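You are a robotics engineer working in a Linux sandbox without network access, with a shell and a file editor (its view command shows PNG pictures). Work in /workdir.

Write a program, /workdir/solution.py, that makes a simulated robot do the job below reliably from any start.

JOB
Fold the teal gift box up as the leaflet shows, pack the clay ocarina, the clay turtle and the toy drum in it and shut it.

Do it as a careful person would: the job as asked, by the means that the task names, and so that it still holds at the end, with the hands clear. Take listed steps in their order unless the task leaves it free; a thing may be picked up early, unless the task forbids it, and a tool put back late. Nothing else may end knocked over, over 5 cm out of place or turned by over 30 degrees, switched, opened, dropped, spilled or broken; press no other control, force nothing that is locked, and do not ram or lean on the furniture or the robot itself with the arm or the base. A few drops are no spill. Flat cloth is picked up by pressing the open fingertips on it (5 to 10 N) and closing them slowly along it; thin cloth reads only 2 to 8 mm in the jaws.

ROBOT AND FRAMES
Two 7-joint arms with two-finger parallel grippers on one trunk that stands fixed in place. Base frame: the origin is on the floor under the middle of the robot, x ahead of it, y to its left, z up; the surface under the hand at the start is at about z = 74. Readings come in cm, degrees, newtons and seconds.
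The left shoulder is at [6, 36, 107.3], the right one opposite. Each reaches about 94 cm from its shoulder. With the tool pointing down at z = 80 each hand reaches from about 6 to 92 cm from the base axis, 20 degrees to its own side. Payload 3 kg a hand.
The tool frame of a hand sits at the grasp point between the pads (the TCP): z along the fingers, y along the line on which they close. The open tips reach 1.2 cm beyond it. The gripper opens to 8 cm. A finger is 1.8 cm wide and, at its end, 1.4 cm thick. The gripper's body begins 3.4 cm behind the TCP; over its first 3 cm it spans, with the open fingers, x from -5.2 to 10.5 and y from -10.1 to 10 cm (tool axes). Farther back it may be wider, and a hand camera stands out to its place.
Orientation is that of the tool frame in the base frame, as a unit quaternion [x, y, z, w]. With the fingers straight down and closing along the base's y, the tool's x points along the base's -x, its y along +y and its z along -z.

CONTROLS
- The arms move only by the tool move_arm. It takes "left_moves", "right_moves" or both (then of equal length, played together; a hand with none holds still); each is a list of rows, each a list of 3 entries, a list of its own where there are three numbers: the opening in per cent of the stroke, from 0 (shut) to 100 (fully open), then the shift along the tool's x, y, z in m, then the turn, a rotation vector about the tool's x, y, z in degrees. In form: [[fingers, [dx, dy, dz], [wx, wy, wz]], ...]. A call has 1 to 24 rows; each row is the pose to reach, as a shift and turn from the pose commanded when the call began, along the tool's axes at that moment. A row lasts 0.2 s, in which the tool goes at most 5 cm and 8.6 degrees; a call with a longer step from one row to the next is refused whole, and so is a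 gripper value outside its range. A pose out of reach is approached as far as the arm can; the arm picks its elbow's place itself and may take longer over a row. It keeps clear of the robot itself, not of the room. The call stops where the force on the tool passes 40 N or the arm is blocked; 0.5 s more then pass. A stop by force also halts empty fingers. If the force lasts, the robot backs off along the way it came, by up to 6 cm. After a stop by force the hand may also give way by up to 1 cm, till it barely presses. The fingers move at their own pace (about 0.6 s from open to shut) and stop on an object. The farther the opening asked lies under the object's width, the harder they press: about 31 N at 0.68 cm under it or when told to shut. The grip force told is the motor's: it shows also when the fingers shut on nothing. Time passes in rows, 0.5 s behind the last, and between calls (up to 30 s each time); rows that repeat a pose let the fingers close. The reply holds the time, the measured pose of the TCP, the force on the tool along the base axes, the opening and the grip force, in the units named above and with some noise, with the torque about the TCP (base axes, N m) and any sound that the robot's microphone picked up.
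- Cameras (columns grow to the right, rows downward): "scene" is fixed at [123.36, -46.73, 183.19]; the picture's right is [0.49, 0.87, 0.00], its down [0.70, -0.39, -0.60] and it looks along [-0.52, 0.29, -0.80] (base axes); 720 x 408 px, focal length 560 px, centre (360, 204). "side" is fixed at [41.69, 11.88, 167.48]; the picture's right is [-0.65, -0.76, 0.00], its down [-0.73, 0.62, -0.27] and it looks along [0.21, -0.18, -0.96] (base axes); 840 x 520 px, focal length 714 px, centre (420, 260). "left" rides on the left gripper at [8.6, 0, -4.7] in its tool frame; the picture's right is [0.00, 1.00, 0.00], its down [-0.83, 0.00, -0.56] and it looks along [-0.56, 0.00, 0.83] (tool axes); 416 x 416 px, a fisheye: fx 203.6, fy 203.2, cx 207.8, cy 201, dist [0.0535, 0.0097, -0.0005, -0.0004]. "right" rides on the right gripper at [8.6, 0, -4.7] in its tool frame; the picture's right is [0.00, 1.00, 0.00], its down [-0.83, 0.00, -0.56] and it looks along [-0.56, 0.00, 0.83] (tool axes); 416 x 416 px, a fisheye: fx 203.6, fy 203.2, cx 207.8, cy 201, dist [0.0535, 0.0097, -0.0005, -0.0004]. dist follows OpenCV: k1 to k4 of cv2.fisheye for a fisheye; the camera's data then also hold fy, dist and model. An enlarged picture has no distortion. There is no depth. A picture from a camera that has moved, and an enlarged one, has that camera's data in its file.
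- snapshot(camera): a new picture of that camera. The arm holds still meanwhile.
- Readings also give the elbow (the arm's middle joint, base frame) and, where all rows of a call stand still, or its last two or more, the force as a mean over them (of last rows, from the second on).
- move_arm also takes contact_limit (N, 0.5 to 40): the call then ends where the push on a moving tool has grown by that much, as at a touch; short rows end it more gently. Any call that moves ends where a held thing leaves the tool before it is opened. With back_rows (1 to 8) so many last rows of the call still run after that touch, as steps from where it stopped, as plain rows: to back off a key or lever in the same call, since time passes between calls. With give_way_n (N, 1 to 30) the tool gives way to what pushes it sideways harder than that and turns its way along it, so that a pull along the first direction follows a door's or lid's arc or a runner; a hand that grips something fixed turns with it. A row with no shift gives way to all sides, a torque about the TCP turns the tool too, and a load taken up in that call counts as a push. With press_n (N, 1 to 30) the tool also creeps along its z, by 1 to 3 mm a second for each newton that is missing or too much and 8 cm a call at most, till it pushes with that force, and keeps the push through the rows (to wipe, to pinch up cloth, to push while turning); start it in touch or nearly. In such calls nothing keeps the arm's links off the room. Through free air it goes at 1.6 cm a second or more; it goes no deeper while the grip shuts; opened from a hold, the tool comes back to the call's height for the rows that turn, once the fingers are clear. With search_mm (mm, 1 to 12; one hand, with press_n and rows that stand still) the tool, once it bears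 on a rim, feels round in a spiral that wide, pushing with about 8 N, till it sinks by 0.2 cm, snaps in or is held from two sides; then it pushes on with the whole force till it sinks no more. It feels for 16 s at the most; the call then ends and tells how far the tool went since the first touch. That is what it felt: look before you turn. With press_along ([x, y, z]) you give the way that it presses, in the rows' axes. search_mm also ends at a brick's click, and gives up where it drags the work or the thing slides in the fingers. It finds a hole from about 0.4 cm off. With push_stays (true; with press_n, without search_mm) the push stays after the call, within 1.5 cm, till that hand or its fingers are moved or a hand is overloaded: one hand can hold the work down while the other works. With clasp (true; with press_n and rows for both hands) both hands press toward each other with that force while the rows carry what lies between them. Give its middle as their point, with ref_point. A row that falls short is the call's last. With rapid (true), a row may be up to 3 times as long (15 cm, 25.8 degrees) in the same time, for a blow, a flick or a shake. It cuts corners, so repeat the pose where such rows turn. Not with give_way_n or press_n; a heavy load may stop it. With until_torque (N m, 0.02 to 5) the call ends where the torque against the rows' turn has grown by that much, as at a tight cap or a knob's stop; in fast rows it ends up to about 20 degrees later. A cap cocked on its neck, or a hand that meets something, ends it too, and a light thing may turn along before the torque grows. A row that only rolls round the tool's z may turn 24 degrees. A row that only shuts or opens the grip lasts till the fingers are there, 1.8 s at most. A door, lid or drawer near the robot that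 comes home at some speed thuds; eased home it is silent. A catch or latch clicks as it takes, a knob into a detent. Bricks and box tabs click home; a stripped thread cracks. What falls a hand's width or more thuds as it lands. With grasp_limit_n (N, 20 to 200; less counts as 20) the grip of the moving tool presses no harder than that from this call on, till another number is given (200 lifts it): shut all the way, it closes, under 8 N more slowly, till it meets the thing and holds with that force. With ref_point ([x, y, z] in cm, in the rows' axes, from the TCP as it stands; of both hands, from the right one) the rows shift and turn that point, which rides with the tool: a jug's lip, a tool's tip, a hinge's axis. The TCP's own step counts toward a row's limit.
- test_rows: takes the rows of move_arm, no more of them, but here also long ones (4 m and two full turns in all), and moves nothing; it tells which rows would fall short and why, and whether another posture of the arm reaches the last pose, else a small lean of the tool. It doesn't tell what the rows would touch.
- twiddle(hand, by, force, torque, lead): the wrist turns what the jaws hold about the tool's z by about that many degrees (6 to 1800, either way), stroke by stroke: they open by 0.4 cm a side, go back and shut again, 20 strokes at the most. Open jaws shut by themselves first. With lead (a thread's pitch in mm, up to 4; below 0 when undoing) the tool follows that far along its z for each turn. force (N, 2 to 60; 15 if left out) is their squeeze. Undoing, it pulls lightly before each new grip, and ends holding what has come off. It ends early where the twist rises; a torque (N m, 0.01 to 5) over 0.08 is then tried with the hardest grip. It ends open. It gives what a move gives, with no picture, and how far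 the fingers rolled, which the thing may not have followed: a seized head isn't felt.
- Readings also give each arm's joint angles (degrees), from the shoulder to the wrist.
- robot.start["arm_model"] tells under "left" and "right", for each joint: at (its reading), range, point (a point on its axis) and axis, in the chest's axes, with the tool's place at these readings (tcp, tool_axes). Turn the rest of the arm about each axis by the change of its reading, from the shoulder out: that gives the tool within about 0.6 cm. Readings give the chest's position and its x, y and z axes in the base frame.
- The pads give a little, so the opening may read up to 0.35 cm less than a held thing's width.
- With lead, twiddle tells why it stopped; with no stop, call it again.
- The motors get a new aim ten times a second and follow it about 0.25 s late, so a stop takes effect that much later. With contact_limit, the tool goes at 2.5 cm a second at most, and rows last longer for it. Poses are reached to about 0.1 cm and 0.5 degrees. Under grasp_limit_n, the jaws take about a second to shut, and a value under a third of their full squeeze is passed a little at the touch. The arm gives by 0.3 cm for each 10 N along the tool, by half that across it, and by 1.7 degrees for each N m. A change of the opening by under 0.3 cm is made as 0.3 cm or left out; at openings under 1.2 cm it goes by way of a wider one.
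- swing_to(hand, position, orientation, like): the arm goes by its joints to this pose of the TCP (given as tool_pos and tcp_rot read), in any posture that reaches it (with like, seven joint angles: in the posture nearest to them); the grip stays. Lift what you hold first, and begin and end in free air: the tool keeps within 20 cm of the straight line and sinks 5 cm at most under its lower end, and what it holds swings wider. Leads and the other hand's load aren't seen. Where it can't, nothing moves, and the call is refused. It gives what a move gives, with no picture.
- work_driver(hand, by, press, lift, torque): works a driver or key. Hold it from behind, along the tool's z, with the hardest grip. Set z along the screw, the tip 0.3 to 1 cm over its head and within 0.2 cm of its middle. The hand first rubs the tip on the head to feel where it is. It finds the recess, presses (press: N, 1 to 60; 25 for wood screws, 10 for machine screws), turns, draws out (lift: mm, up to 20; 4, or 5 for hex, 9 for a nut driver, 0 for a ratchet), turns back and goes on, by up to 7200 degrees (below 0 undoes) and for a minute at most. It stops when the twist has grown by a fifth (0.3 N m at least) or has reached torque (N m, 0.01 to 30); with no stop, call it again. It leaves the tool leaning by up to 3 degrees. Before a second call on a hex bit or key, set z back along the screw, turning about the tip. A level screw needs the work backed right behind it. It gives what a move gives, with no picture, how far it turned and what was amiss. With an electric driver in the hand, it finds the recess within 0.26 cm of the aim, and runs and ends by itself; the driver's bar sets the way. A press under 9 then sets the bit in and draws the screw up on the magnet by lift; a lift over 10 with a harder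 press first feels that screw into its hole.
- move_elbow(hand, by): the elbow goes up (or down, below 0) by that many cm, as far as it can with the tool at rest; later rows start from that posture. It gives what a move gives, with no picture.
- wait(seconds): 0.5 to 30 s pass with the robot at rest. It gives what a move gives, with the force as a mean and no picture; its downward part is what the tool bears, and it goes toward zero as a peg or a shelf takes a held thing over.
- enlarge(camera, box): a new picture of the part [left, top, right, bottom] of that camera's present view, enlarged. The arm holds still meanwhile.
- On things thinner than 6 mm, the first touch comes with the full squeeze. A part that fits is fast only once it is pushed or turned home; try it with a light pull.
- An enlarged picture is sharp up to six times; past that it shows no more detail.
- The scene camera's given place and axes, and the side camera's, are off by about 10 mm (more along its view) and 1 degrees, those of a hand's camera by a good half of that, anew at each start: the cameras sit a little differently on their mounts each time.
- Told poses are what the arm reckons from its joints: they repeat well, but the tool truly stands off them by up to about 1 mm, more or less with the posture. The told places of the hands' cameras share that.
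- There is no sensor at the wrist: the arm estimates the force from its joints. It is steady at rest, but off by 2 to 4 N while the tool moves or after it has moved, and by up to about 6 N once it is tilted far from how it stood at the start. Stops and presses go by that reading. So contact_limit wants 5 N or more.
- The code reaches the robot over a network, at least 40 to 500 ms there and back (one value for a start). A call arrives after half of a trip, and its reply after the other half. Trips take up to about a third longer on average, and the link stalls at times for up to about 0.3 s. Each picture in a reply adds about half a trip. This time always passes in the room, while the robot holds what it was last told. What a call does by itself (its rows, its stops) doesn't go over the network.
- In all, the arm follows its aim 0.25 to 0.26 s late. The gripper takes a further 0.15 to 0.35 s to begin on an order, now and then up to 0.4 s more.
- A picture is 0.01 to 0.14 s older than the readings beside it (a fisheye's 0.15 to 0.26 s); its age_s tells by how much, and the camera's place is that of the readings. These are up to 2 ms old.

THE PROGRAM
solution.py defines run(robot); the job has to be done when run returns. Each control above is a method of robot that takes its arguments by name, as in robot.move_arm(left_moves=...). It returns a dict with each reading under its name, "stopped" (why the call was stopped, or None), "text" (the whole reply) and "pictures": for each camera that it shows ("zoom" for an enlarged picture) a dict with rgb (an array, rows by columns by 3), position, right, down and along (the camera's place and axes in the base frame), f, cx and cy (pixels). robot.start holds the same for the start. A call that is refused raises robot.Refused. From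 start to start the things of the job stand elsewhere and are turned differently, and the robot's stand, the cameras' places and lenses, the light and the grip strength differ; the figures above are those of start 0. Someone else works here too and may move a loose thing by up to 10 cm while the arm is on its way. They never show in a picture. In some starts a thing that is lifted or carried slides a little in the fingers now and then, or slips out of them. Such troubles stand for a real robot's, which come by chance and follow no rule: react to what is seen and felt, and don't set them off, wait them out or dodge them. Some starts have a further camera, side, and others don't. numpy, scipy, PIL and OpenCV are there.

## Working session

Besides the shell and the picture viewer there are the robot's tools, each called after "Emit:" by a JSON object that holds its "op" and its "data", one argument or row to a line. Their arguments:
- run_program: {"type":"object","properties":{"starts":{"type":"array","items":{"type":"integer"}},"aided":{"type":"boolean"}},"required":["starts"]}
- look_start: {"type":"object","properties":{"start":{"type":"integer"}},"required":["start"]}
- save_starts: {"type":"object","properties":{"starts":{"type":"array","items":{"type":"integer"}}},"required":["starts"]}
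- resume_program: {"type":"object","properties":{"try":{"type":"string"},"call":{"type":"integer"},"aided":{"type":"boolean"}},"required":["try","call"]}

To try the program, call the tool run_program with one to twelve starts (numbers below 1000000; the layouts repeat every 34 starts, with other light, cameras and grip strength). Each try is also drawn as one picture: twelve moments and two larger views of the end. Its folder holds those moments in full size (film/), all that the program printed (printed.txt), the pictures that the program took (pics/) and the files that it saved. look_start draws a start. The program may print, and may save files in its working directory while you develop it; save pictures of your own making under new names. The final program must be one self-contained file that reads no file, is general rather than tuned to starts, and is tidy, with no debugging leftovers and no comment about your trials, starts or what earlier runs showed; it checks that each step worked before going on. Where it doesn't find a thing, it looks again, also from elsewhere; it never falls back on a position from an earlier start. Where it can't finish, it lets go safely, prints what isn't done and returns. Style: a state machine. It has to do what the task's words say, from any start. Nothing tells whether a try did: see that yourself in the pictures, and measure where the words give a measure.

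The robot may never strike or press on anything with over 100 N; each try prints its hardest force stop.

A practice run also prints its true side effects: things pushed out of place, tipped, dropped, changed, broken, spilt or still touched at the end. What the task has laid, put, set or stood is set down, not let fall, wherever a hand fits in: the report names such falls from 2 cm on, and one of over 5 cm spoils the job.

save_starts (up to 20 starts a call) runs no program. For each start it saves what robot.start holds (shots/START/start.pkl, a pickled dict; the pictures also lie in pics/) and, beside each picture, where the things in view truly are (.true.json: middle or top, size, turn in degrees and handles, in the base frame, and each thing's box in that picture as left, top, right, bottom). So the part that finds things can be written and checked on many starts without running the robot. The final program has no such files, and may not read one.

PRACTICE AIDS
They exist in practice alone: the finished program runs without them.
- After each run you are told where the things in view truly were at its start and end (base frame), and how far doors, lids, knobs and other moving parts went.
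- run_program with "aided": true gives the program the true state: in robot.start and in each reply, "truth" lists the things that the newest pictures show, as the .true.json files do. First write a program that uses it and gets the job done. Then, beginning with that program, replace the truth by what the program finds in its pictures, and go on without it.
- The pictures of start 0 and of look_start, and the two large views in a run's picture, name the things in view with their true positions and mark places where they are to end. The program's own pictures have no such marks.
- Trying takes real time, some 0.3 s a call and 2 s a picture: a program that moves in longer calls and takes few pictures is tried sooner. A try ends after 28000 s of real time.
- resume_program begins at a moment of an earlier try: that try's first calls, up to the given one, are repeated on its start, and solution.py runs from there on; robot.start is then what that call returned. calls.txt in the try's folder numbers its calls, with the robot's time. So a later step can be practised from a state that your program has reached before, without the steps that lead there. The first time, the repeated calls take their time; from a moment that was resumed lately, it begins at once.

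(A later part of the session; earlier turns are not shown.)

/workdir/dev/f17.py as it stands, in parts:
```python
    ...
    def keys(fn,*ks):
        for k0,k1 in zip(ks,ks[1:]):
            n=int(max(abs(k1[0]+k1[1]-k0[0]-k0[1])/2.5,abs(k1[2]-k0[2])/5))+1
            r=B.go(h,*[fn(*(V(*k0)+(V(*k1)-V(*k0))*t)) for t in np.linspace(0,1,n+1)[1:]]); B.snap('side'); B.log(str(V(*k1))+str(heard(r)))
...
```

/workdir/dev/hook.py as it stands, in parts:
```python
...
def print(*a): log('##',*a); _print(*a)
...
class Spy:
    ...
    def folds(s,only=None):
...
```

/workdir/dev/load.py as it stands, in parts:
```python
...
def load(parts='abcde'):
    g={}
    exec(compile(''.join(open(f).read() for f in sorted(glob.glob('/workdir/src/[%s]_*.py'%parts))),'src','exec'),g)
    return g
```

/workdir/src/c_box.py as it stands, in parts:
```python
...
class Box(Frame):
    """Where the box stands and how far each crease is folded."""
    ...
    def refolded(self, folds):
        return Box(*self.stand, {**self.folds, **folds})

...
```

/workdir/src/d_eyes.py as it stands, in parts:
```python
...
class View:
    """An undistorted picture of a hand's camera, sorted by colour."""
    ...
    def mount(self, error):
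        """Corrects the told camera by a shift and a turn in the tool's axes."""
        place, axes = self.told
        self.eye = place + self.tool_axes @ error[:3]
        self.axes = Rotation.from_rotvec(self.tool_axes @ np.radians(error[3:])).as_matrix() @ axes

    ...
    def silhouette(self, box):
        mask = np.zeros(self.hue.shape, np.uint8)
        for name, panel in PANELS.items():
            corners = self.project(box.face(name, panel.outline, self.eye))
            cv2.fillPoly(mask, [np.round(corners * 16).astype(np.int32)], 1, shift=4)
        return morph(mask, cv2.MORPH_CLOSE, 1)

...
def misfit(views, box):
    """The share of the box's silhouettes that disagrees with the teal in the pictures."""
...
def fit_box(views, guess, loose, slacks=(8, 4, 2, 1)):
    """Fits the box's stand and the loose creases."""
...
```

```bash
cd /workdir && awk '/STATE back wall call 264/,/STATE wings/' runs/060_start58/log.txt | cut -c1-230 | grep -v -E "views_from|rise/|resync|^FULL|TOYS"; echo -----; awk '/STATE shut call 389/,0' runs/060_start58/log.txt | cut -c1-260 | grep -v -E "views_from|rise/|resync|^FULL|TOYS" | head -70
```

```text
STATE back wall call 264 t560
  265 t564 hold_front/send  L(10.76 -6.98 15.94|1 0 -1|8.0) 
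  266 t566 hold/send  L(10.66 -6.94 6.12|0 0 0|8.0) 
  267 t568 touch/send*  L(10.70 -6.94 5.37|1 -0 -0|8.0) 
  268 t569 press/send  L(10.63 -6.94 5.26|3 -0 13|8.0) 
  269 t576 raise_back/send  R(-2.93 26.12 1.82|0 3 2|4.6) f=52
  270 t578 raise_back/send  R(-2.92 26.08 2.67|-1 6 14|1.1) f=79
  271 t580 grip/send  R(-2.92 25.68 2.44|-0 0 13|0.3) f=90
  272 t585 raise_back/send  R(-2.95 18.32 15.89|0 3 -1|0.3) box -0.2 0.1 t1 l=38 f=44
  273 t590 raise_back/send  R(-2.98 4.76 19.88|1 1 0|0.3) box -0.2 0.1 t1 l=41 f=-3 lbe=89
  274 t595 raise_back/send  R(-2.91 21.98 10.60|1 -2 -2|0.3) bw=16 l=17 f=96
  275 t597 raise_back/send  R(-2.89 23.28 11.08|1 0 -1|7.0) l=19 f=48 lbe=86
  276 t598 raise_back/send  R(-2.95 23.29 18.04|1 1 -1|7.0) 
  279 t605 swing left [-9.4, -2.2, 37.9, 126.4, 1.5, 55.6, -63.5] [9.8, -1.7, 18.9, 126.5, 0.6, 55.4, -62.7] 
  280 t606 swing right [-22.7, -11.3, 41.9, 134.2, 9.5, 54.7, -76.0] [-2.4, -9.1, 22.2, 134.3, 4.5, 54.2, -72.1] 
LOOK 282 (42.9 -4.0 -92.2) mis 0.033 cpu 0.2 err -0.12 0.09 -0.2 bw=17/17 l=18/19 f=49/48 lw=1/0 rw=1/0
STATE back wall call 282 t606
STATE wings call 282 t606
-----
STATE shut call 389 t830
  390 t834 hold_front/send  L(10.72 -6.94 16.00|1 -0 -1|8.0) 
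  391 t836 hold/send  L(10.73 -6.98 6.16|-0 0 0|8.0) 
  392 t837 touch/send*  L(10.68 -7.01 5.38|-0 0 1|8.0) 
  393 t839 press/send  L(10.67 -6.99 5.28|1 -0 12|8.0) 
  394 t842 shut/send  R(-3.24 27.13 10.50|2 1 -1|2.0) 
  395 t847 through/send  R(-2.86 11.37 19.23|2 2 -0|3.3) l=33 f=55 lbe=88
  396 t851 through/send  R(-2.92 0.67 16.84|1 1 0|3.6) l=44 f=57
  397 t852 shut/send  L(18.73 -9.02 8.41|0 1 -1|8.0) bw=75
  398 t855 through/send  R(-2.92 -3.78 13.12|1 1 2|3.6) l=58 f=61
  399 t861 shut/send  L(22.06 14.09 11.94|1 -1 -0|8.0) 
  400 t864 shut/send  L(-0.05 10.06 3.98|0 2 -0|8.0) bw=81
  401 t866 shut/send  L(-0.03 8.19 4.00|1 4 -1|8.0) box -0.2 -0.5 t0 l=57 f=69
  402 t869 through/send*  R(-2.96 -3.82 9.87|2 -0 2|3.2) box -0.2 -0.3 t0 bw=84 l=68 f=100 stopped in row 14 (right hand): the held thing left the tool; the commanded pose is now the measured one
## Trouble with shut: stopped in row 14 (right hand): the held thing left the tool; the commanded pose is now the measured one
  403 t870 let_go/send*  L(0.01 8.18 6.00|1 1 -2|8.0) R(-2.94 -3.72 11.84|2 -0 2|3.0) l=64 f=70 stopped in row 2 (right hand): the held thing left the tool; the commanded pose is now the measured one
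## While letting go: stopped in row 2 (right hand): the held thing left the tool; the commanded pose is now the measured one
  406 t878 swing left [-36.6, -36.0, 65.4, 138.4, 36.5, 63.6, -86.3] [1.6, -16.8, 31.2, 140.5, 10.8, 54.1, -66.6] 
  407 t880 swing right [39.2, -23.6, -13.6, 148.5, -6.7, 54.8, -57.0] [9.0, -23.9, 15.9, 148.5, 7.8, 55.0, -68.7] 
LOOK 409 (42.6 -3.8 269.2) mis 0.067 cpu 2.0 err -0.10 0.16 0.2 bw=39/59 l=43/36 f=105/54 lw=99/88 rw=99/88
STATE shut call 409 t880
  410 t886 hold_front/send  L(10.64 -6.97 15.95|-0 0 -1|8.0) 
  411 t887 hold/send  L(10.67 -6.97 6.14|0 0 2|8.0) bw=44
  412 t889 touch/send*  L(10.70 -6.96 5.40|1 1 0|8.0) 
  413 t891 press/send  L(10.65 -6.93 5.28|4 0 14|7.9) 
  414 t893 shut/send  R(-2.97 11.92 16.34|4 1 1|2.0) l=55 f=86
  415 t897 through/send  R(-3.07 0.72 16.90|4 1 0|3.6) f=54
  416 t898 shut/send  L(18.71 -9.05 8.44|-0 0 -1|8.0) 
  417 t902 through/send  R(-2.91 -3.28 14.74|-0 6 32|3.9) box 0.1 -1.5 t0 l=58 f=90
  418 t907 shut/send  L(22.03 14.01 12.01|0 -0 -1|8.0) box 0.1 -1.2 t0 rbe=106 rw=90 f=87 lw=90
  419 t910 shut/send  L(0.07 9.98 3.97|-1 1 -0|8.0) box 0.1 -1.1 t0 bw=73 lbe=103
  420 t912 shut/send  L(0.18 8.45 3.92|-1 9 -4|8.0) box -0.0 -0.9 t0 f=84
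  421 t913 through/send*  R(-2.79 -4.09 14.02|3 -1 6|3.5) box -0.0 -0.7 t0 rbe=96 f=74 lbe=94 stopped in row 5 (right hand): the force on the tool passed its limit at 46 N (the readings are from after the stop); the commanded pose is now the me
## Trouble with shut: stopped in row 5 (right hand): the force on the tool passed its limit at 46 N (the readings are from after the stop); the commanded pose is now the measured one
  422 t915 let_go/send  L(0.13 8.36 5.90|-0 1 -1|8.0) R(-2.87 -4.05 15.74|1 1 1|3.2) box -0.0 -1.0 t0 rbe=89 bw=69 l=54 f=58 lbe=89
  425 t922 swing left [-33.9, -35.7, 63.3, 139.9, 36.0, 62.4, -84.9] [0.9, -17.5, 32.1, 140.8, 11.1, 54.6, -65.7] 
  426 t923 swing right [37.6, -22.5, -12.3, 147.6, -5.2, 55.0, -60.0] [10.2, -23.2, 14.8, 148.2, 7.0, 54.5, -69.4] 
LOOK 428 (41.4 -3.6 269.3) mis 0.083 cpu 2.1 err -0.14 0.12 0.3 bw=46/55 l=33/36 f=114/54 lw=98/89 rw=98/89
STATE shut call 428 t923
  429 t929 hold_front/send  L(10.76 -6.97 15.95|0 1 -0|8.0) 
  430 t931 hold/send  L(10.67 -6.98 6.12|1 0 -0|8.0) bw=44
  431 t933 touch/send*  L(10.70 -6.99 5.41|1 0 -1|8.0) 
  432 t934 press/send  L(10.63 -6.95 5.29|4 -2 13|7.9) 
  433 t936 shut/send  R(-2.98 12.04 16.45|2 -0 2|2.0) l=54 f=84
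  434 t941 through/send  R(-2.99 0.75 16.84|3 1 1|3.6) f=54
  435 t942 shut/send  L(18.75 -9.00 8.39|-1 -0 -1|8.0) 
  436 t945 through/send*  R(-3.00 -2.48 15.63|1 2 2|4.3) box -0.1 -2.6 t0 rw=84 l=60 f=71 lw=82 ls=89 stopped in row 11 (right hand): the force on the tool passed its limit at 41 N (the readings are from after the stop); the commanded pose is now the m
## Trouble with shut: stopped in row 11 (right hand): the force on the tool passed its limit at 41 N (the readings are from after the stop); the commanded pose is now the measured one
  437 t947 let_go/send  L(18.77 -9.03 10.34|-0 -0 -1|8.0) R(-2.85 -2.52 17.49|2 2 0|3.6) box -0.1 -2.9 t0 l=51 f=57
  440 t955 swing left [-13.9, -24.8, 46.7, 142.3, 21.1, 57.4, -72.5] [17.1, -17.8, 17.0, 143.2, 6.3, 53.9, -61.2] 
  441 t956 swing right [22.2, -24.4, 4.1, 149.7, 2.1, 54.7, -64.6] [10.1, -25.2, 15.9, 149.6, 8.2, 55.2, -69.4] 
LOOK 443 (38.4 -3.4 264.3) mis 0.081 cpu 2.1 err -0.17 0.08 -0.7 bw=45/44 l=31/35 f=126/54 lw=92/82 rw=93/84
STATE shut call 443 t956
  444 t962 hold_front/send  L(10.73 -6.93 16.00|1 1 0|8.0) 
  445 t964 hold/send  L(10.76 -6.96 6.12|-0 -1 -1|8.0) 
  446 t966 touch/send*  L(10.69 -6.97 5.39|0 -1 -0|8.0) 
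  447 t967 press/send  L(10.64 -6.98 5.27|4 -1 14|7.9) 
  448 t969 shut/send  R(-2.93 13.00 15.86|4 1 2|2.0) l=58 f=88
  449 t974 through/send  R(-3.01 0.74 16.96|3 1 1|3.7) l=55 f=54
  450 t976 shut/send  L(18.68 -9.00 8.49|0 1 -1|8.0) 
  451 t979 through/send*  R(-2.79 -2.62 15.34|1 1 2|5.2) box 0.1 -2.4 t0 rw=81 l=62 f=72 stopped in row 11 (right hand): the force on the tool passed its limit at 52 N (the readings are from after the stop); the commanded pose is now the m
## Trouble with shut: stopped in row 11 (right hand): the force on the tool passed its limit at 52 N (the readings are from after the stop); the commanded pose is now the measured one
  452 t981 let_go/send  L(18.66 -9.00 10.45|-0 1 -1|8.0) R(-2.78 -2.68 17.28|1 0 0|3.6) box 0.2 -2.5 t0 l=52 f=58
## Trouble with shut: the left hand fell short of its pose
  455 t986 let_go/send  L(17.73 -5.40 20.93|2 0 -1|8.0) R(-9.53 -1.22 27.41|2 1 1|8.0) box 0.2 -2.5 t0  q [-74.1, 10.5, 115.9, 139.1, 163.1, -33.0, -168.9] [26.5, -32.2, 12.7, 159.0, 5.2, 43.6, -50.2] left hand out of reach, approached as far as the arm can: r
## While letting go: the left hand fell short of its pose
STOPPED
END t986 rbe=88 rw=81 rs=89 bw=42 l=35 rfe=90 f=54 lbe=86 lw=80 fw=89 ls=89 lfe=90 wt=86 iw=93
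```

```bash
cd /workdir && sed -n 140,156p runs/060_start34/log.txt | cut -c1-520; awk '/STATE front wall call 147/,/STATE inner wall/' runs/060_start58/log.txt | cut -c1-420 | head -24
```

```text
STATE front wall call 129 t262
  130 t266 hold_lid_flat/send  R(-2.79 16.49 14.09|-0 -0 0|0.0) 
  131 t269 hold/send  R(-2.80 16.50 1.27|1 -2 -0|0.0) 
  132 t270 touch/send*  R(-2.84 16.54 0.65|0 -1 0|0.0) 
  133 t272 press/send  R(-2.83 16.53 0.37|-2 -10 21|0.0) 
  134 t276 raise_front/send  L(0.10 -14.01 2.20|-1 2 3|8.0) 
  135 t280 raise_front/send  L(0.12 -12.89 2.38|-1 1 1|0.9) fw=5 wt=61 iw=9
  136 t281 grip/send  L(0.12 -12.39 2.45|-2 5 3|0.3) wt=68 iw=16
  137 t287 raise_front/send  L(0.12 -8.30 7.14|0 -2 2|0.3) box 0.0 0.1 t2 fw=68 wt=33 iw=2
     resync left 0.27 0.0
  138 t288 raise_front/send  L(0.10 -8.15 7.27|-0 -3 2|0.3) box 0.0 0.1 t2  q [42.9, 24.8, 11.5, 125.3, 14.4, 36.4, -48.5] [-2.5, 41.4, 23.1, 115.6, -4.7, 27.3, -160.6] left hand out of reach, approached as far as the arm can: row 1 (row 1: the arm would meet the other arm; short by 0.3 cm and 0.0 degrees)
## Trouble with front wall: the left hand fell short of its pose
  139 t289 let_go/send  L(0.01 -7.93 7.21|-2 1 2|1.3) R(-2.87 16.56 1.41|-0 0 -1|0.0) box -0.1 3.7 t0 fw=38 wt=41 iw=6
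     resync right 0.96 0.0
  140 t290 rise/send  L(3.69 -7.99 21.77|-2 1 1|1.3) R(-6.51 16.59 15.96|1 -0 0|0.0) box -0.1 3.7 t0 fw=33 wt=39
  141 t294 views_from/send  L(15.05 8.93 28.08|0 1 1|8.0) R(-14.97 8.94 28.00|1 -1 -1|8.0) box -0.1 3.7 t0 
LOOK 143 (47.0 -9.5 269.8) mis 0.044 cpu 1.6 err -0.03 -0.07 -0.2 ls=76/73 rs=83/82 fw=33/33 wt=38/39 iw=5/5
STATE front wall call 147 t329
  148 t334 hold_lid_flat/send  R(-2.82 16.55 14.05|2 -0 -1|0.0) 
  149 t336 hold/send  R(-2.78 16.55 1.28|2 1 0|0.0) 
  150 t338 touch/send*  R(-2.81 16.62 0.62|2 1 1|0.0) 
  151 t340 press/send  R(-2.78 16.62 0.36|-1 -6 22|0.0) 
  152 t344 raise_front/send  L(-0.13 -13.90 2.21|0 -0 1|8.0) 
  153 t348 raise_front/send  L(-0.07 -12.83 2.48|-1 -2 0|1.0) box -0.2 0.1 t1 fw=5 wt=59 iw=7
  154 t350 grip/send  L(-0.07 -12.32 2.54|-0 4 -0|0.3) box -0.2 0.1 t1 wt=67 iw=15
  155 t355 raise_front/send  L(-0.03 -8.21 7.18|2 -5 -2|0.3) box -0.2 0.2 t3 fw=68 wt=33 iw=-0
  156 t356 raise_front/send  L(-0.01 -8.02 7.30|2 -4 -2|0.3) box -0.2 0.2 t3  q [18.0, 22.7, 31.6, 133.8, 1.3, 34.1, -48.2] [3.9, 41.0, 20.3, 115.5, -0.4, 25.1, -154.6] left hand out of reach, approached as far as the arm can: row 2 (row 2: the arm would meet the other arm; short by 0.4 cm and 0.0 degrees)
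## Trouble with front wall: the left hand fell short of its pose
  157 t358 let_go/send  L(-0.07 -7.80 7.32|1 -1 -1|1.3) R(-2.82 16.60 1.34|2 1 -1|0.0) box -0.2 4.6 t0 bw=0 fw=36 wt=38 iw=2
     resync right 1.02 0.0
  158 t360 rise/send  L(3.67 -8.30 21.87|1 1 -2|1.3) R(-6.47 16.92 15.98|2 -0 -2|0.0) box -0.2 4.6 t0 fw=34
  159 t363 views_from/send  L(14.93 8.99 28.06|1 -2 -1|8.0) R(-14.99 8.90 28.02|2 0 0|8.0) box -0.2 4.6 t0 
  160 t364 swing left [1.9, 1.4, 27.6, 123.0, -0.8, 55.4, -66.3] [1.9, 1.3, 27.5, 123.2, -0.8, 55.2, -66.4] 
LOOK 162 (47.2 -5.0 -95.6) mis 0.025 cpu 1.8 err -0.15 0.14 0.4 ls=73/72 rs=83/81 fw=35/34 wt=37/38 iw=3/2
TOYS oca(27.4 9.5)e0.3 tur(28.3 16.7)e0.7 dru(28.5 -0.4)e0.0
STATE front wall call 162 t364
STATE inner wall call 162 t364
--
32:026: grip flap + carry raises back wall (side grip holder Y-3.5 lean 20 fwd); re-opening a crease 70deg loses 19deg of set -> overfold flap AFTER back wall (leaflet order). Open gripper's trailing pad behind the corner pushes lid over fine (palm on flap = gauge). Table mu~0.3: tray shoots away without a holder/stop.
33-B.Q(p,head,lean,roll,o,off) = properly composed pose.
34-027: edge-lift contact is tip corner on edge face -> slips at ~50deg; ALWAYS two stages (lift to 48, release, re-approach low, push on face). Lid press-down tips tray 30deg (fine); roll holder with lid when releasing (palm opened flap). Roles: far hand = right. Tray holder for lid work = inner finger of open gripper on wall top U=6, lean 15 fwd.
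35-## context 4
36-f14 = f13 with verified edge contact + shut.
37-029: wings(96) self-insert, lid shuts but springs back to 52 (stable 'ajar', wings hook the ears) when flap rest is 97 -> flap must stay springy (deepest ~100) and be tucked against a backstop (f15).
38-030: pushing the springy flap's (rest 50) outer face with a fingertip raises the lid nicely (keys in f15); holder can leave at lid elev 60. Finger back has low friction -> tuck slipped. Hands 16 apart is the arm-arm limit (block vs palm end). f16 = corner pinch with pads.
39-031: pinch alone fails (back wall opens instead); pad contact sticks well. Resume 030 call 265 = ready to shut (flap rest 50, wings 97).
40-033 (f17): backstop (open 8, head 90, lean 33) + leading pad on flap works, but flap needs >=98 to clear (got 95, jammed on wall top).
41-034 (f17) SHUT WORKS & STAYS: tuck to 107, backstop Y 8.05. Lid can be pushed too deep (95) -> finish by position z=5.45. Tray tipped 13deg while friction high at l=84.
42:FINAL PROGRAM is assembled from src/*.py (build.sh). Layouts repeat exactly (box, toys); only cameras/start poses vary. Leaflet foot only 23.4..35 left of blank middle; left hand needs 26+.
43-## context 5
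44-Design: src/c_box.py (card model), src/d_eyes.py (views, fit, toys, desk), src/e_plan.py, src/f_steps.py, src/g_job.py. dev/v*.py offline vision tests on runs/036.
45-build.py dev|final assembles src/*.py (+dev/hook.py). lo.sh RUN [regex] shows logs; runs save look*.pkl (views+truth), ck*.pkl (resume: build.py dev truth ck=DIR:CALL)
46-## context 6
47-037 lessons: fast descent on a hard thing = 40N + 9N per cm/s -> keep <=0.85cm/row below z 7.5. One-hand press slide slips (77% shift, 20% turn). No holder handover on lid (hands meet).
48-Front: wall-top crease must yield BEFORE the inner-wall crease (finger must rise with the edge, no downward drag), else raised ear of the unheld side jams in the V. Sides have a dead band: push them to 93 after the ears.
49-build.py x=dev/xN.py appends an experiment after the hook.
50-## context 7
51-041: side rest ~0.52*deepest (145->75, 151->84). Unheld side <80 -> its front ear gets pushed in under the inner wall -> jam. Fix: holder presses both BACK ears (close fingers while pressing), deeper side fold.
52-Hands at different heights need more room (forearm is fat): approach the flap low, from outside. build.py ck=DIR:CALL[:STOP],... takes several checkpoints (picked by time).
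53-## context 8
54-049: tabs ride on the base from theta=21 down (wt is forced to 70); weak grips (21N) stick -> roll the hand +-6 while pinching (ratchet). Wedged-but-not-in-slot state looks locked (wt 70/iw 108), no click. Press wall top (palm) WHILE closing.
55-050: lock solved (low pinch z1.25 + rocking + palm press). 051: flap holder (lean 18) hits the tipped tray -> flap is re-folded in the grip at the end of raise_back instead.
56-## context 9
```

```bash
cd /workdir && awk '/STATE shut call 398/,0' runs/060_start45/log.txt | grep -E "LOOK|##|STATE" | cut -c1-200; ls runs/060_start45/ | grep look | tr '\n' ' '; cat dev/v10.py | head -40
```

```text
STATE shut call 398 t900
## Trouble with shut: stopped in row 1 (left hand): the held thing left the tool; the commanded pose is now the measured one
LOOK 418 (62.2 3.0 91.7) mis 0.151 cpu 2.1 err -0.25 0.19 -0.3 bw=51/60 l=35/37 f=113/55 lw=98/88 rw=103/89
LOOK 421 (62.2 2.9 91.7) mis 0.157 cpu 1.8 err -0.23 0.18 -0.3 bw=49/60 l=37/37 f=51/55 lw=96/88 rw=102/89
LOOK 424 (62.2 2.9 91.4) mis 0.214 cpu 1.9 err -0.16 0.25 -0.6 bw=47/60 l=40/37 f=51/55 lw=130/88 rw=146/89
LOOK 427 (62.2 2.9 91.4) mis 0.149 cpu 2.1 err -0.23 0.18 -0.6 bw=50/60 l=37/37 f=51/55 lw=98/88 rw=101/89
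STATE shut call 427 t970
LOOK 449 (62.4 3.0 -89.0) mis 0.074 cpu 2.0 err -0.18 0.07 180.0 bw=87/86 l=93/94 f=90/86 lw=98/88 rw=101/88
## The box is folded, packed and shut.
look020.pkl look043.pkl look069.pkl look087.pkl look105.pkl look125.pkl look139.pkl look196.pkl look210.pkl look219.pkl look246.pkl look275.pkl look291.pkl look318.pkl look348.pkl look363.pkl look383.pkl look398.pkl look418.pkl look421.pkl look424.pkl look427.pkl look449.pkl # all saved looks: toy sightings against the truth
from v1 import *
import glob,os
bad=0;n=0;miss=Counter();seen=Counter()
for run in sorted(glob.glob('/workdir/runs/'+sys.argv[1])):
    cks=sorted(glob.glob(run+'/ck*.pkl'))
    if not cks: continue
    desk=Desk.__new__(Desk); desk.__dict__.update(pickle.load(open(cks[0],'rb'))['desk'])
    for f in sorted(glob.glob(run+'/look*.pkl')):
        d=pickle.load(open(f,'rb')); V=[]
        for r in d['views']:
            v=View(r['hand'],r['picture'],r['axes']); v.mount(r['mount']); V.append(v)
        for name,k in KINDS.items():
            t=find_toy(V,k,desk,Box(*d['stand']))
            if not t: miss[name]+=1; continue
            seen[name]+=1
            if name in d['truth']:
                e=np.linalg.norm(t.place[:2]-d['truth'][name]['centre'][:2])
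                if e>1: print(f[14:],name,'%.1f'%e)
print(seen,miss)
```

```bash
cd /workdir && cat dev/v1.py | head -20; cat > dev/v11.py <<'E'
# overlay of a saved look: python dev/v11.py RUN/lookNNN.pkl
from v1 import *
d=pickle.load(open('/workdir/runs/'+sys.argv[1],'rb')); V=[]; ims=[]
for r in d['views']:
    v=View(r['hand'],r['picture'],r['axes']); v.mount(r['mount']); V.append(v)
g=Box(*d['stand'],d['folds'])
extra=eval(sys.argv[2]) if len(sys.argv)>2 else {}
b=fit_box(V,g.refolded(extra),d['loose']); print(b.stand,{k:round(b.folds[k]) for k in d['loose']},misfit(V,b))
for v,r in zip(V,d['views']):
    im=r['picture']['rgb'].copy(); m=np.zeros_like(im); s=v.silhouette(b)
    m[v.teal]=(0,160,160); m[v.unknown]=(90,90,90); m[s&~v.teal&~v.unknown]=(255,0,0); m[~s&v.teal&~v.unknown]=(255,255,0)
    ims.append(np.hstack([im,m]))
cv2.imwrite('/workdir/v/o.png',np.vstack(ims)[:,:,::-1])
E
cd dev && python3 v11.py 060_start45/look421.pkl "{'back wall':48,'lid':37,'flap':54}"; ls ../runs/060_start34/film
```

```text
import pickle,sys,time,load
globals().update(load.load())
np.set_printoptions(precision=2,suppress=True,linewidth=200)
def views_of(d): return [View(h,d[k+h],d[k+h]['tool'][1]) for k in ('surveyz_','lookz_') for h in HANDS]
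def draw(v,box):
    im=cv2.resize(v.rgb[...,::-1].clip(0,255).astype(np.uint8),None,fx=2,fy=2)
    im[cv2.resize(v.unknown.astype(np.uint8),None,fx=2,fy=2)>0]//=2
    for n,p in v.skyline(box).items():
        for q in v.project(box.face(n,p,v.eye)): cv2.circle(im,tuple(np.round((q*2+0.5)*16).astype(int)),16,(0,0,255),-1,shift=4)
    return im
if __name__=='__main__':
  for s in sys.argv[1:]:
    d=pickle.load(open(f'/workdir/runs/036_start{s}/data.pkl','rb')); t=time.process_time()
    V=views_of(d); t1=time.process_time()
    c=search_box(V[:2],{}); m=[misfit(V[:2],b) for b in c]; b=c[np.argmin(m)]; t2=time.process_time()
    b2,mt=calibrate(V,b); T=d['truth']['teal gift box']; tr=vec(*T['centre'][:2],T['yaw'])
    e=lambda b:(b.stand-tr+180)%360-180
    g=np.concatenate([v.gaps(b2,v.skyline(b2)) for v in V])
    print(s,np.array(m),e(b),e(b2),'mis %.3f gap %.2f %.2f'%(misfit(V,b2),np.median(g),np.median(abs(g))),mt['left'],mt['right'],'t %.1f %.1f %.1f'%(t1-t,t2-t1,time.process_time()-t2))
  cv2.imwrite('/workdir/v/a.png',np.hstack([draw(V[1],b2),draw(V[2],b2)]))
[62.19  2.93 91.66] {'back wall': 49, 'lid': 38, 'flap': 51, 'left wing': 96, 'right wing': 102} 0.1569872958257713
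00_0s.png
01_28s.png
02_54s.png
03_83s.png
04_107s.png
05_141s.png
06_177s.png
07_226s.png
08_287s.png
09_360s.png
10_450s.png
11_532s.png
```

View /workdir/v/o.png

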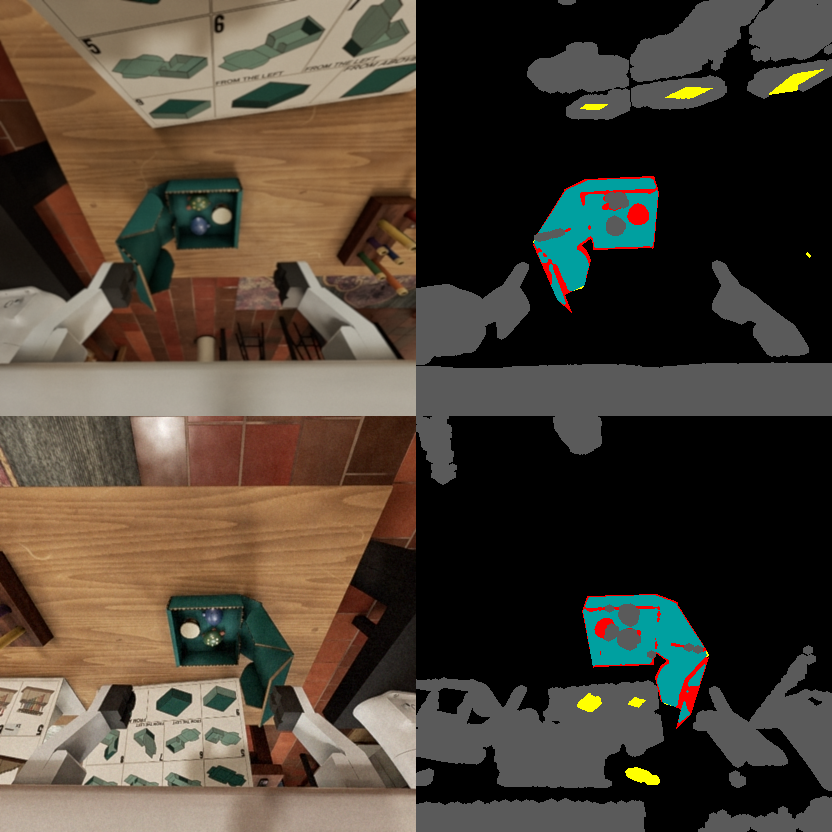

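```bash
cd /workdir && ls dev | tr '\n' ' '; ls shots | head -3; cat > dev/fk.py <<'E'
import pickle,glob,numpy as np
from scipy.spatial.transform import Rotation as R
np.set_printoptions(precision=1,suppress=True,linewidth=200)
S=pickle.load(open(sorted(glob.glob('/workdir/shots/*/start.pkl'))[0],'rb')); M=S['arm_model']
def fk(hand,q):
    m=M[hand]; J=m['joints'] if 'joints' in m else None
    P=[np.array(j['point'],float) for j in J]+[np.array(m['tcp'],float)]; A=[np.array(j['axis'],float) for j in J]
    for i,j in enumerate(J):
        r=R.from_rotvec(A[i]*np.radians(q[i]-j['at']))
        for k in range(i+1,8): P[k]=P[i]+r.apply(P[k]-P[i])
        for k in range(i+1,7): A[k]=r.apply(A[k])
    return np.array(P)+np.array(S['chest position'])
if __name__=='__main__':
    print(M['left'].keys())
    print(np.c_[fk('left',[42.9, 24.8, 11.5, 125.3, 14.4, 36.4, -48.5]),fk('right',[-2.5, 41.4, 23.1, 115.6, -4.7, 27.3, -160.6])])
    print(np.c_[fk('left',[18.0, 22.7, 31.6, 133.8, 1.3, 34.1, -48.2]),fk('right',[3.9, 41.0, 20.3, 115.5, -0.4, 25.1, -154.6])])
E
python3 dev/fk.py; cat dev/probe.py | head -50
```

```text
desks.pkl e1.py e2.py e3.py e4.py e5.py e6.py e7.py e8.py f1.py f10.py f11.py f12.py f13.py f14.py f15.py f16.py f17.py f2.py f3.py f4.py f5.py f6.py f7.py f8.py f9.py hook.py lib0.py lib1.py load.py m.py mkdesk.py p1.py probe.py rect.py s1.py sub.py tops.py v1.py v10.py v11.py v2.py v3.py v9.py x1.py x2.py x3.py x4.py x5.py x6.py x7.py x8.py 0
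1
10
dict_keys(['at', 'range', 'point', 'axis', 'slides', 'tcp', 'tool_axes'])
import re
class Dry(Arms):
    def __init__(s,real):
        s.aim=dict(real.aim); s.track=[]; s.n=0; s.stale=set()
    def _send(s,rows,o):
        for i in range(len(next(iter(rows.values())))):
            for h in rows: s.aim[h]=rows[h][i]
            s.track.append(dict(s.aim))
        return False
    def measured(s,h): return s.aim[h]
    def opening(s,h): return 0.3
    def touch(s,h,goal,step=0): 
        a=s.aim[h]; return s.go(h,a._replace(place=(a.place+goal.place)/2)) and False
    def force(s,h): return np.zeros(3)
class DryFolder(Folder):
    def lift_edge(s,hand,crease,head,bite,top=48):
        a=s.arms; e=crease.length
        a.go(hand,over(crease.finger_back(e+.9,0,head),a.tips(hand)[2]-TABLE),crease.finger_back(e+.9,0,head),crease.finger_back(*crease.on_panel(top,e),head,15),crease.finger_back(e+1,2.2,head,10))
def feat(t): return np.concatenate([np.r_[t[h].place,t[h].place-20*t[h].axes[:,2],t[h].place+10*t[h].axes[:,0]] for h in HANDS])
def thin(track,n=24):
    P=np.array([feat(t) for t in track]); keep=[0,len(P)-1]
    while len(keep)<n+1:
        best=(0.3,None)
        for a,b in zip(keep,keep[1:]):
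            if b-a<2: continue
            d=P[b]-P[a]; q=P[a+1:b]-P[a]; t=np.clip(q@d/max(d@d,1e-9),0,1); e=np.linalg.norm(q-t[:,None]*d,axis=1)
            if e.max()>best[0]: best=(e.max(),a+1+int(e.argmax()))
        if best[1] is None: break
        keep=sorted(keep+[best[1]])
    return [track[i] for i in keep[1:]]
def probe(robot,arms,box,name,fn,keep=1.0):
    d=Dry(arms); d.track.append(dict(d.aim))
    try: fn(DryFolder(d))
    except Failed as e: pass
    tr=thin(d.track); moves={}
    for h in HANDS:
        place,axes,_=arms.aim[h]
        moves[h+'_moves']=[[float(np.clip(t[h].opening*12.5,0,100)),((t[h].place-place)@axes/100).tolist(),np.degrees(Rotation.from_matrix(axes.T@t[h].axes).as_rotvec()).tolist()] for t in tr]
    try: text=robot.test_rows(**moves)['text']
    except robot.Refused as e: return name+':REFUSED '+str(e)[:60]
    out=[]
    for line in text.split('\n'):
        for row,why,by,deg in re.findall(r'row (\d+)[ :(]+([^;]*); short by ([\d.]+) cm and ([\d.]+)',line):
            h='left' if line.startswith('left') else 'right'; t=tr[int(row)-1]
            out.append((float(by)+float(deg)/5,'%s r%s %s %s/%s L%s R%s'%(h[0],row,why[-14:],by,deg,np.round(box.local(t['left'].place)),np.round(box.local(t['right'].place)))))
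    if not out and 'short' in text and 'none' not in text.lower(): return name+':? '+text[:200]
    return name+':'+max(out)[1] if out and max(out)[0]>0.15 else ''Traceback (most recent call last):
  File "/workdir/dev/fk.py", line 15, in <module>
    print(np.c_[fk('left',[42.9, 24.8, 11.5, 125.3, 14.4, 36.4, -48.5]),fk('right',[-2.5, 41.4, 23.1, 115.6, -4.7, 27.3, -160.6])])
                ~~^^^^^^^^^^^^^^^^^^^^^^^^^^^^^^^^^^^^^^^^^^^^^^^^^^^^^
  File "/workdir/dev/fk.py", line 7, in fk
    P=[np.array(j['point'],float) for j in J]+[np.array(m['tcp'],float)]; A=[np.array(j['axis'],float) for j in J]
                                           ^
TypeError: 'NoneType' object is not iterable
```

```bash
cd /workdir && cat > dev/fk.py <<'E'
import pickle,glob,numpy as np
from scipy.spatial.transform import Rotation as R
np.set_printoptions(precision=1,suppress=True,linewidth=200)
S=pickle.load(open(sorted(glob.glob('/workdir/shots/*/start.pkl'))[0],'rb')); M=S['arm_model']
def fk(hand,q):
    m=M[hand]
    P=[np.array(p,float) for p in m['point']]+[np.array(m['tcp'],float)]; A=[np.array(a,float) for a in m['axis']]
    for i in range(7):
        r=R.from_rotvec(A[i]*np.radians(q[i]-m['at'][i]))
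        for k in range(i+1,8): P[k]=P[i]+r.apply(P[k]-P[i])
        for k in range(i+1,7): A[k]=r.apply(A[k])
    return np.array(P)+np.array(S['chest position'])
if __name__=='__main__':
    print(np.c_[fk('left',[42.9, 24.8, 11.5, 125.3, 14.4, 36.4, -48.5]),fk('right',[-2.5, 41.4, 23.1, 115.6, -4.7, 27.3, -160.6])])
    print(np.c_[fk('left',[18.0, 22.7, 31.6, 133.8, 1.3, 34.1, -48.2]),fk('right',[3.9, 41.0, 20.3, 115.5, -0.4, 25.1, -154.6])])
E
python3 dev/fk.py; cat dev/x6.py | head -40
```

```text
[[  6.   36.  107.3   6.  -36.  107.3]
 [  6.   36.  107.3   6.  -36.  107.3]
 [ 15.7  27.  136.   26.9 -36.9 131. ]
 [ 19.9  20.8 132.6  32.7 -33.9 126. ]
 [ 33.8  -2.  103.7  53.6 -19.9  95.9]
 [ 33.8  -2.  103.7  53.6 -19.9  95.9]
 [ 37.7  -8.5  92.2  60.9 -14.7  85.3]
 [ 35.4  -9.2  82.5  60.  -12.6  75.6]]
[[  6.   36.  107.3   6.  -36.  107.3]
 [  6.   36.  107.3   6.  -36.  107.3]
 [ 17.6  32.2 136.5  26.7 -34.6 131.1]
 [ 22.4  26.1 133.7  32.3 -31.4 126.1]
 [ 34.4   3.8 103.7  52.4 -16.7  95.7]
 [ 34.4   3.8 103.7  52.4 -16.7  95.7]
 [ 37.6  -3.2  92.2  59.9 -11.4  85.3]
 [ 35.2  -3.7  82.5  59.2  -9.3  75.6]]
import re
def rows_of(arms,track):
    moves={}
    for h in HANDS:
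        place,axes,_=arms.aim[h]
        moves[h+'_moves']=[[float(np.clip(t[h].opening*12.5,0,100)),((t[h].place-place)@axes/100).tolist(),np.degrees(Rotation.from_matrix(axes.T@t[h].axes).as_rotvec()).tolist()] for t in track]
    return moves
def run(robot):
    spy=Spy(robot); job=Job(spy); spy.job=job; arms=job.arms
    first=True
    for yaw,x,y in [(90,59.9,-2.9),(90,60,-15),(270,43,-5)]:
        box=Box(x,y,yaw)
        arms.move({h:[box.pose((15*SIDE[h],8,28),outward(h),opening=8)] for h in HANDS})
        for h in HANDS: arms.settle(h)
        log('PLACE',yaw,x,y)
        for hand in HANDS:
            s=SIDE[hand]; o=OTHER[hand]
            for hl,hy,wl,wy in ((7,19.6,9,20.2),(7,19.6,14,20.2),(12,19.6,9,20.2),(12,19.6,14,20.2),(7,22.5,9,19.2),(7,19.6,9,22.3),(7,19.6,20,20.2)):
                hp=box.pose((-s*4.7,hy,0.5),outward(o),hl,0,4)
                Q=lambda u,z: box.pose((s*u,wy,z),outward(hand),wl)
                us=list(np.arange(7,2.4,-0.25))
                track=[{o:over(hp,18),hand:Q(17,14)},{o:hp,hand:Q(15,4)},{o:hp,hand:Q(9,3)}]+[{o:hp,hand:Q(u,1.5)} for u in us]
                text=robot.test_rows(**rows_of(arms,track))['text']
                bad=re.findall(r'row (\d+)[ :(]+([^;]*); short by ([\d.]+) cm and ([\d.]+)',text)
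                if first: log(text[:900]); first=False
                log('  ',hand,hl,hy,wl,wy,[(us[int(r)-4] if int(r)>3 else r,w[-14:],b) for r,w,b,d in bad[:2]])
```

```bash
cd /workdir && awk '/STATE inner wall call 162/,/STATE back wall/' runs/060_start58/log.txt | cut -c1-150 | grep -v -E "views_from|rise/|swing|resync|^FULL|TOYS" | awk 'NR<=26 || NR>46'; awk '/STATE inner wall call 153/,/STATE back wall/' runs/060_start34/log.txt | cut -c1-150 | grep -v -E "views_from|rise/|swing|resync|^FULL|TOYS" | sed -n 10,24p
```

```text
STATE inner wall call 162 t364
  163 t369 tuck_front/send  L(2.98 -18.05 14.27|1 0 0|4.6) 
  164 t373 hold_ears/send  R(0.02 6.78 6.75|1 1 -1|8.0) 
  165 t375 touch/send*  R(0.03 6.92 6.25|1 1 0|8.0) 
  166 t380 press/send  R(0.35 6.94 4.63|4 3 13|5.0) box 1.3 -0.2 t0 rbe=95 rs=90 ls=92 lfe=88
  167 t382 press/send  R(0.36 6.97 4.60|5 1 15|5.0) box 1.3 -0.2 t0 
  168 t383 tuck_front/send  L(3.02 -18.06 7.30|0 0 -1|4.6) box 1.3 -0.2 t0 
  169 t389 tuck_front/send  L(3.03 -6.53 5.82|1 -1 2|4.6) box 1.3 -0.2 t0 rfe=90 fw=89 wt=76 iw=11
  170 t392 tuck_front/send  L(3.03 -6.31 1.34|0 2 3|4.3) box 1.3 -0.2 t0 wt=98 iw=52
  171 t395 seat_tabs/send  L(3.01 -6.78 1.31|-1 4 1|2.3) box 1.2 -0.7 t0 rbe=89 lbe=78 wt=92 iw=69
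  172 t396 grip/send  L(3.01 -6.81 1.32|-1 3 1|2.2) box 1.2 -0.7 t0 iw=72
  173 t399 seat_tabs/send  L(2.99 -7.16 1.30|-1 -7 2|1.5) box 1.2 -0.7 t0 wt=73 iw=99
  174 t400 grip/send  L(3.00 -7.17 1.29|-1 -8 2|1.4) box 1.2 -0.7 t0 
  175 t403 seat_tabs/send  L(3.00 -7.05 1.24|-2 -4 0|0.9) box 1.2 -0.3 t0 rbe=98 lbe=82 iw=111
  176 t404 grip/send  L(3.00 -7.05 1.23|-2 -4 0|0.9) box 1.2 -0.3 t0 
  177 t406 seat_tabs/send  L(3.02 -7.04 1.25|0 2 -1|0.9) box 1.2 -0.3 t0 
  178 t408 touch/send*  L(3.02 -7.04 1.26|-0 -1 -1|0.9) box 1.2 -0.2 t0 
  179 t410 press/send  L(2.98 -6.99 0.98|4 -10 20|0.9) box 1.2 -0.2 t0 rs=89
  180 t412 press/send  L(2.94 -6.91 0.95|4 -8 16|1.9) box 1.2 -0.2 t0 iw=106
  181 t413 seat_tabs/send  L(3.02 -6.80 0.98|-1 -4 8|1.9) box 1.2 -0.2 t0 
  182 t415 grip/send  L(3.04 -6.86 0.98|-0 -4 7|0.9) box 1.2 -0.1 t0 rbe=100
  183 t417 seat_tabs/send  L(3.03 -6.85 0.98|1 -6 7|0.9) box 1.2 -0.1 t0 
  184 t418 touch/send*  L(3.03 -6.84 1.00|-0 -2 0|0.9) box 1.2 -0.1 t0 
  185 t420 press/send  L(3.03 -6.83 0.98|4 -7 20|0.9) box 1.2 -0.1 t0 
  186 t422 press/send  L(3.01 -6.80 0.97|1 -6 16|2.0) box 1.2 0.0 t0 iw=106
  187 t423 seat_tabs/send  L(3.02 -6.80 0.97|-0 -4 9|2.0) box 1.2 0.0 t0 
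LOOK 212 (47.1 -3.7 -96.4) mis 0.026 cpu 0.3 err -0.14 0.05 -0.4 ls=93/92 rs=90/88 fw=91/90 wt=67/73 iw=25/106
STATE inner wall call 212 t463
STATE tabs call 212 t463
  213 t467 reseat_tabs/send  L(3.00 -6.85 5.98|0 1 -0|4.2) 
  214 t470 reseat_tabs/send  L(3.04 -6.79 1.21|1 0 -0|4.2) 
  215 t473 seat_tabs/send  L(3.03 -6.79 1.22|1 0 0|1.8) 
  216 t475 grip/send  L(3.03 -6.79 1.22|1 0 -0|0.9) 
  217 t477 seat_tabs/send  L(3.04 -6.79 1.22|1 0 -0|0.9) 
  218 t478 touch/send*  L(3.04 -6.79 1.22|1 -0 0|0.9) box -0.3 -0.0 t0 
  219 t480 press/send  L(2.99 -6.72 0.87|5 -5 18|0.9) wt=82 iw=99 heard: click, click
  220 t482 press/send  L(2.97 -6.61 0.81|3 1 15|2.0) wt=86 iw=93
  221 t483 seat_tabs/send  L(2.98 -6.82 0.83|-1 2 6|2.0) box -0.2 0.1 t1 
  222 t486 reseat_tabs/send  L(3.04 -7.03 11.27|1 0 -2|4.2) 
LOOK 226 (47.0 -3.7 -96.6) mis 0.029 cpu 0.3 err -0.19 0.12 0.4 ls=92/91 rs=89/89 fw=91/90 wt=73/86 iw=21/93
STATE tabs call 226 t490
STATE back wall call 226 t490
  162 t347 seat_tabs/send  L(3.09 -6.65 1.45|0 5 4|2.2) box -0.1 -0.5 t1 wt=90 iw=72 lbe=71
  163 t349 grip/send  L(2.96 -7.08 1.30|-1 -5 4|0.9) wt=70 iw=110
  164 t351 seat_tabs/send  L(2.99 -7.03 1.32|-2 -5 3|0.9) 
  165 t352 touch/send*  L(2.97 -7.03 1.21|-3 -3 4|0.9) 
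  166 t354 press/send  L(2.93 -7.02 0.98|1 -9 21|0.9) 
  167 t356 press/send  L(2.95 -6.86 1.00|3 -6 16|2.0) iw=107
  168 t357 seat_tabs/send  L(3.00 -6.74 0.99|-1 -2 9|2.0) 
  169 t358 grip/send  L(3.03 -6.88 0.96|-1 -4 8|0.9) wt=73
  170 t360 seat_tabs/send  L(3.01 -6.87 0.96|-0 -3 8|0.9) 
  171 t361 touch/send*  L(3.02 -6.87 0.95|-1 -1 2|0.9) 
  172 t363 press/send  L(3.03 -6.87 0.89|4 -6 20|0.9) wt=80 iw=101
  173 t365 press/send  L(3.02 -6.71 0.84|1 -6 17|2.0) wt=82 iw=97 heard: click, click
  174 t366 seat_tabs/send  L(3.03 -6.74 0.84|-1 0 7|2.0) 
  175 t369 tuck_front/send  L(3.15 -12.56 11.36|0 0 2|4.6) box -0.1 0.0 t1 
  176 t370 tuck_front/send  R(-0.04 6.88 7.33|1 -1 -1|5.0) 
```

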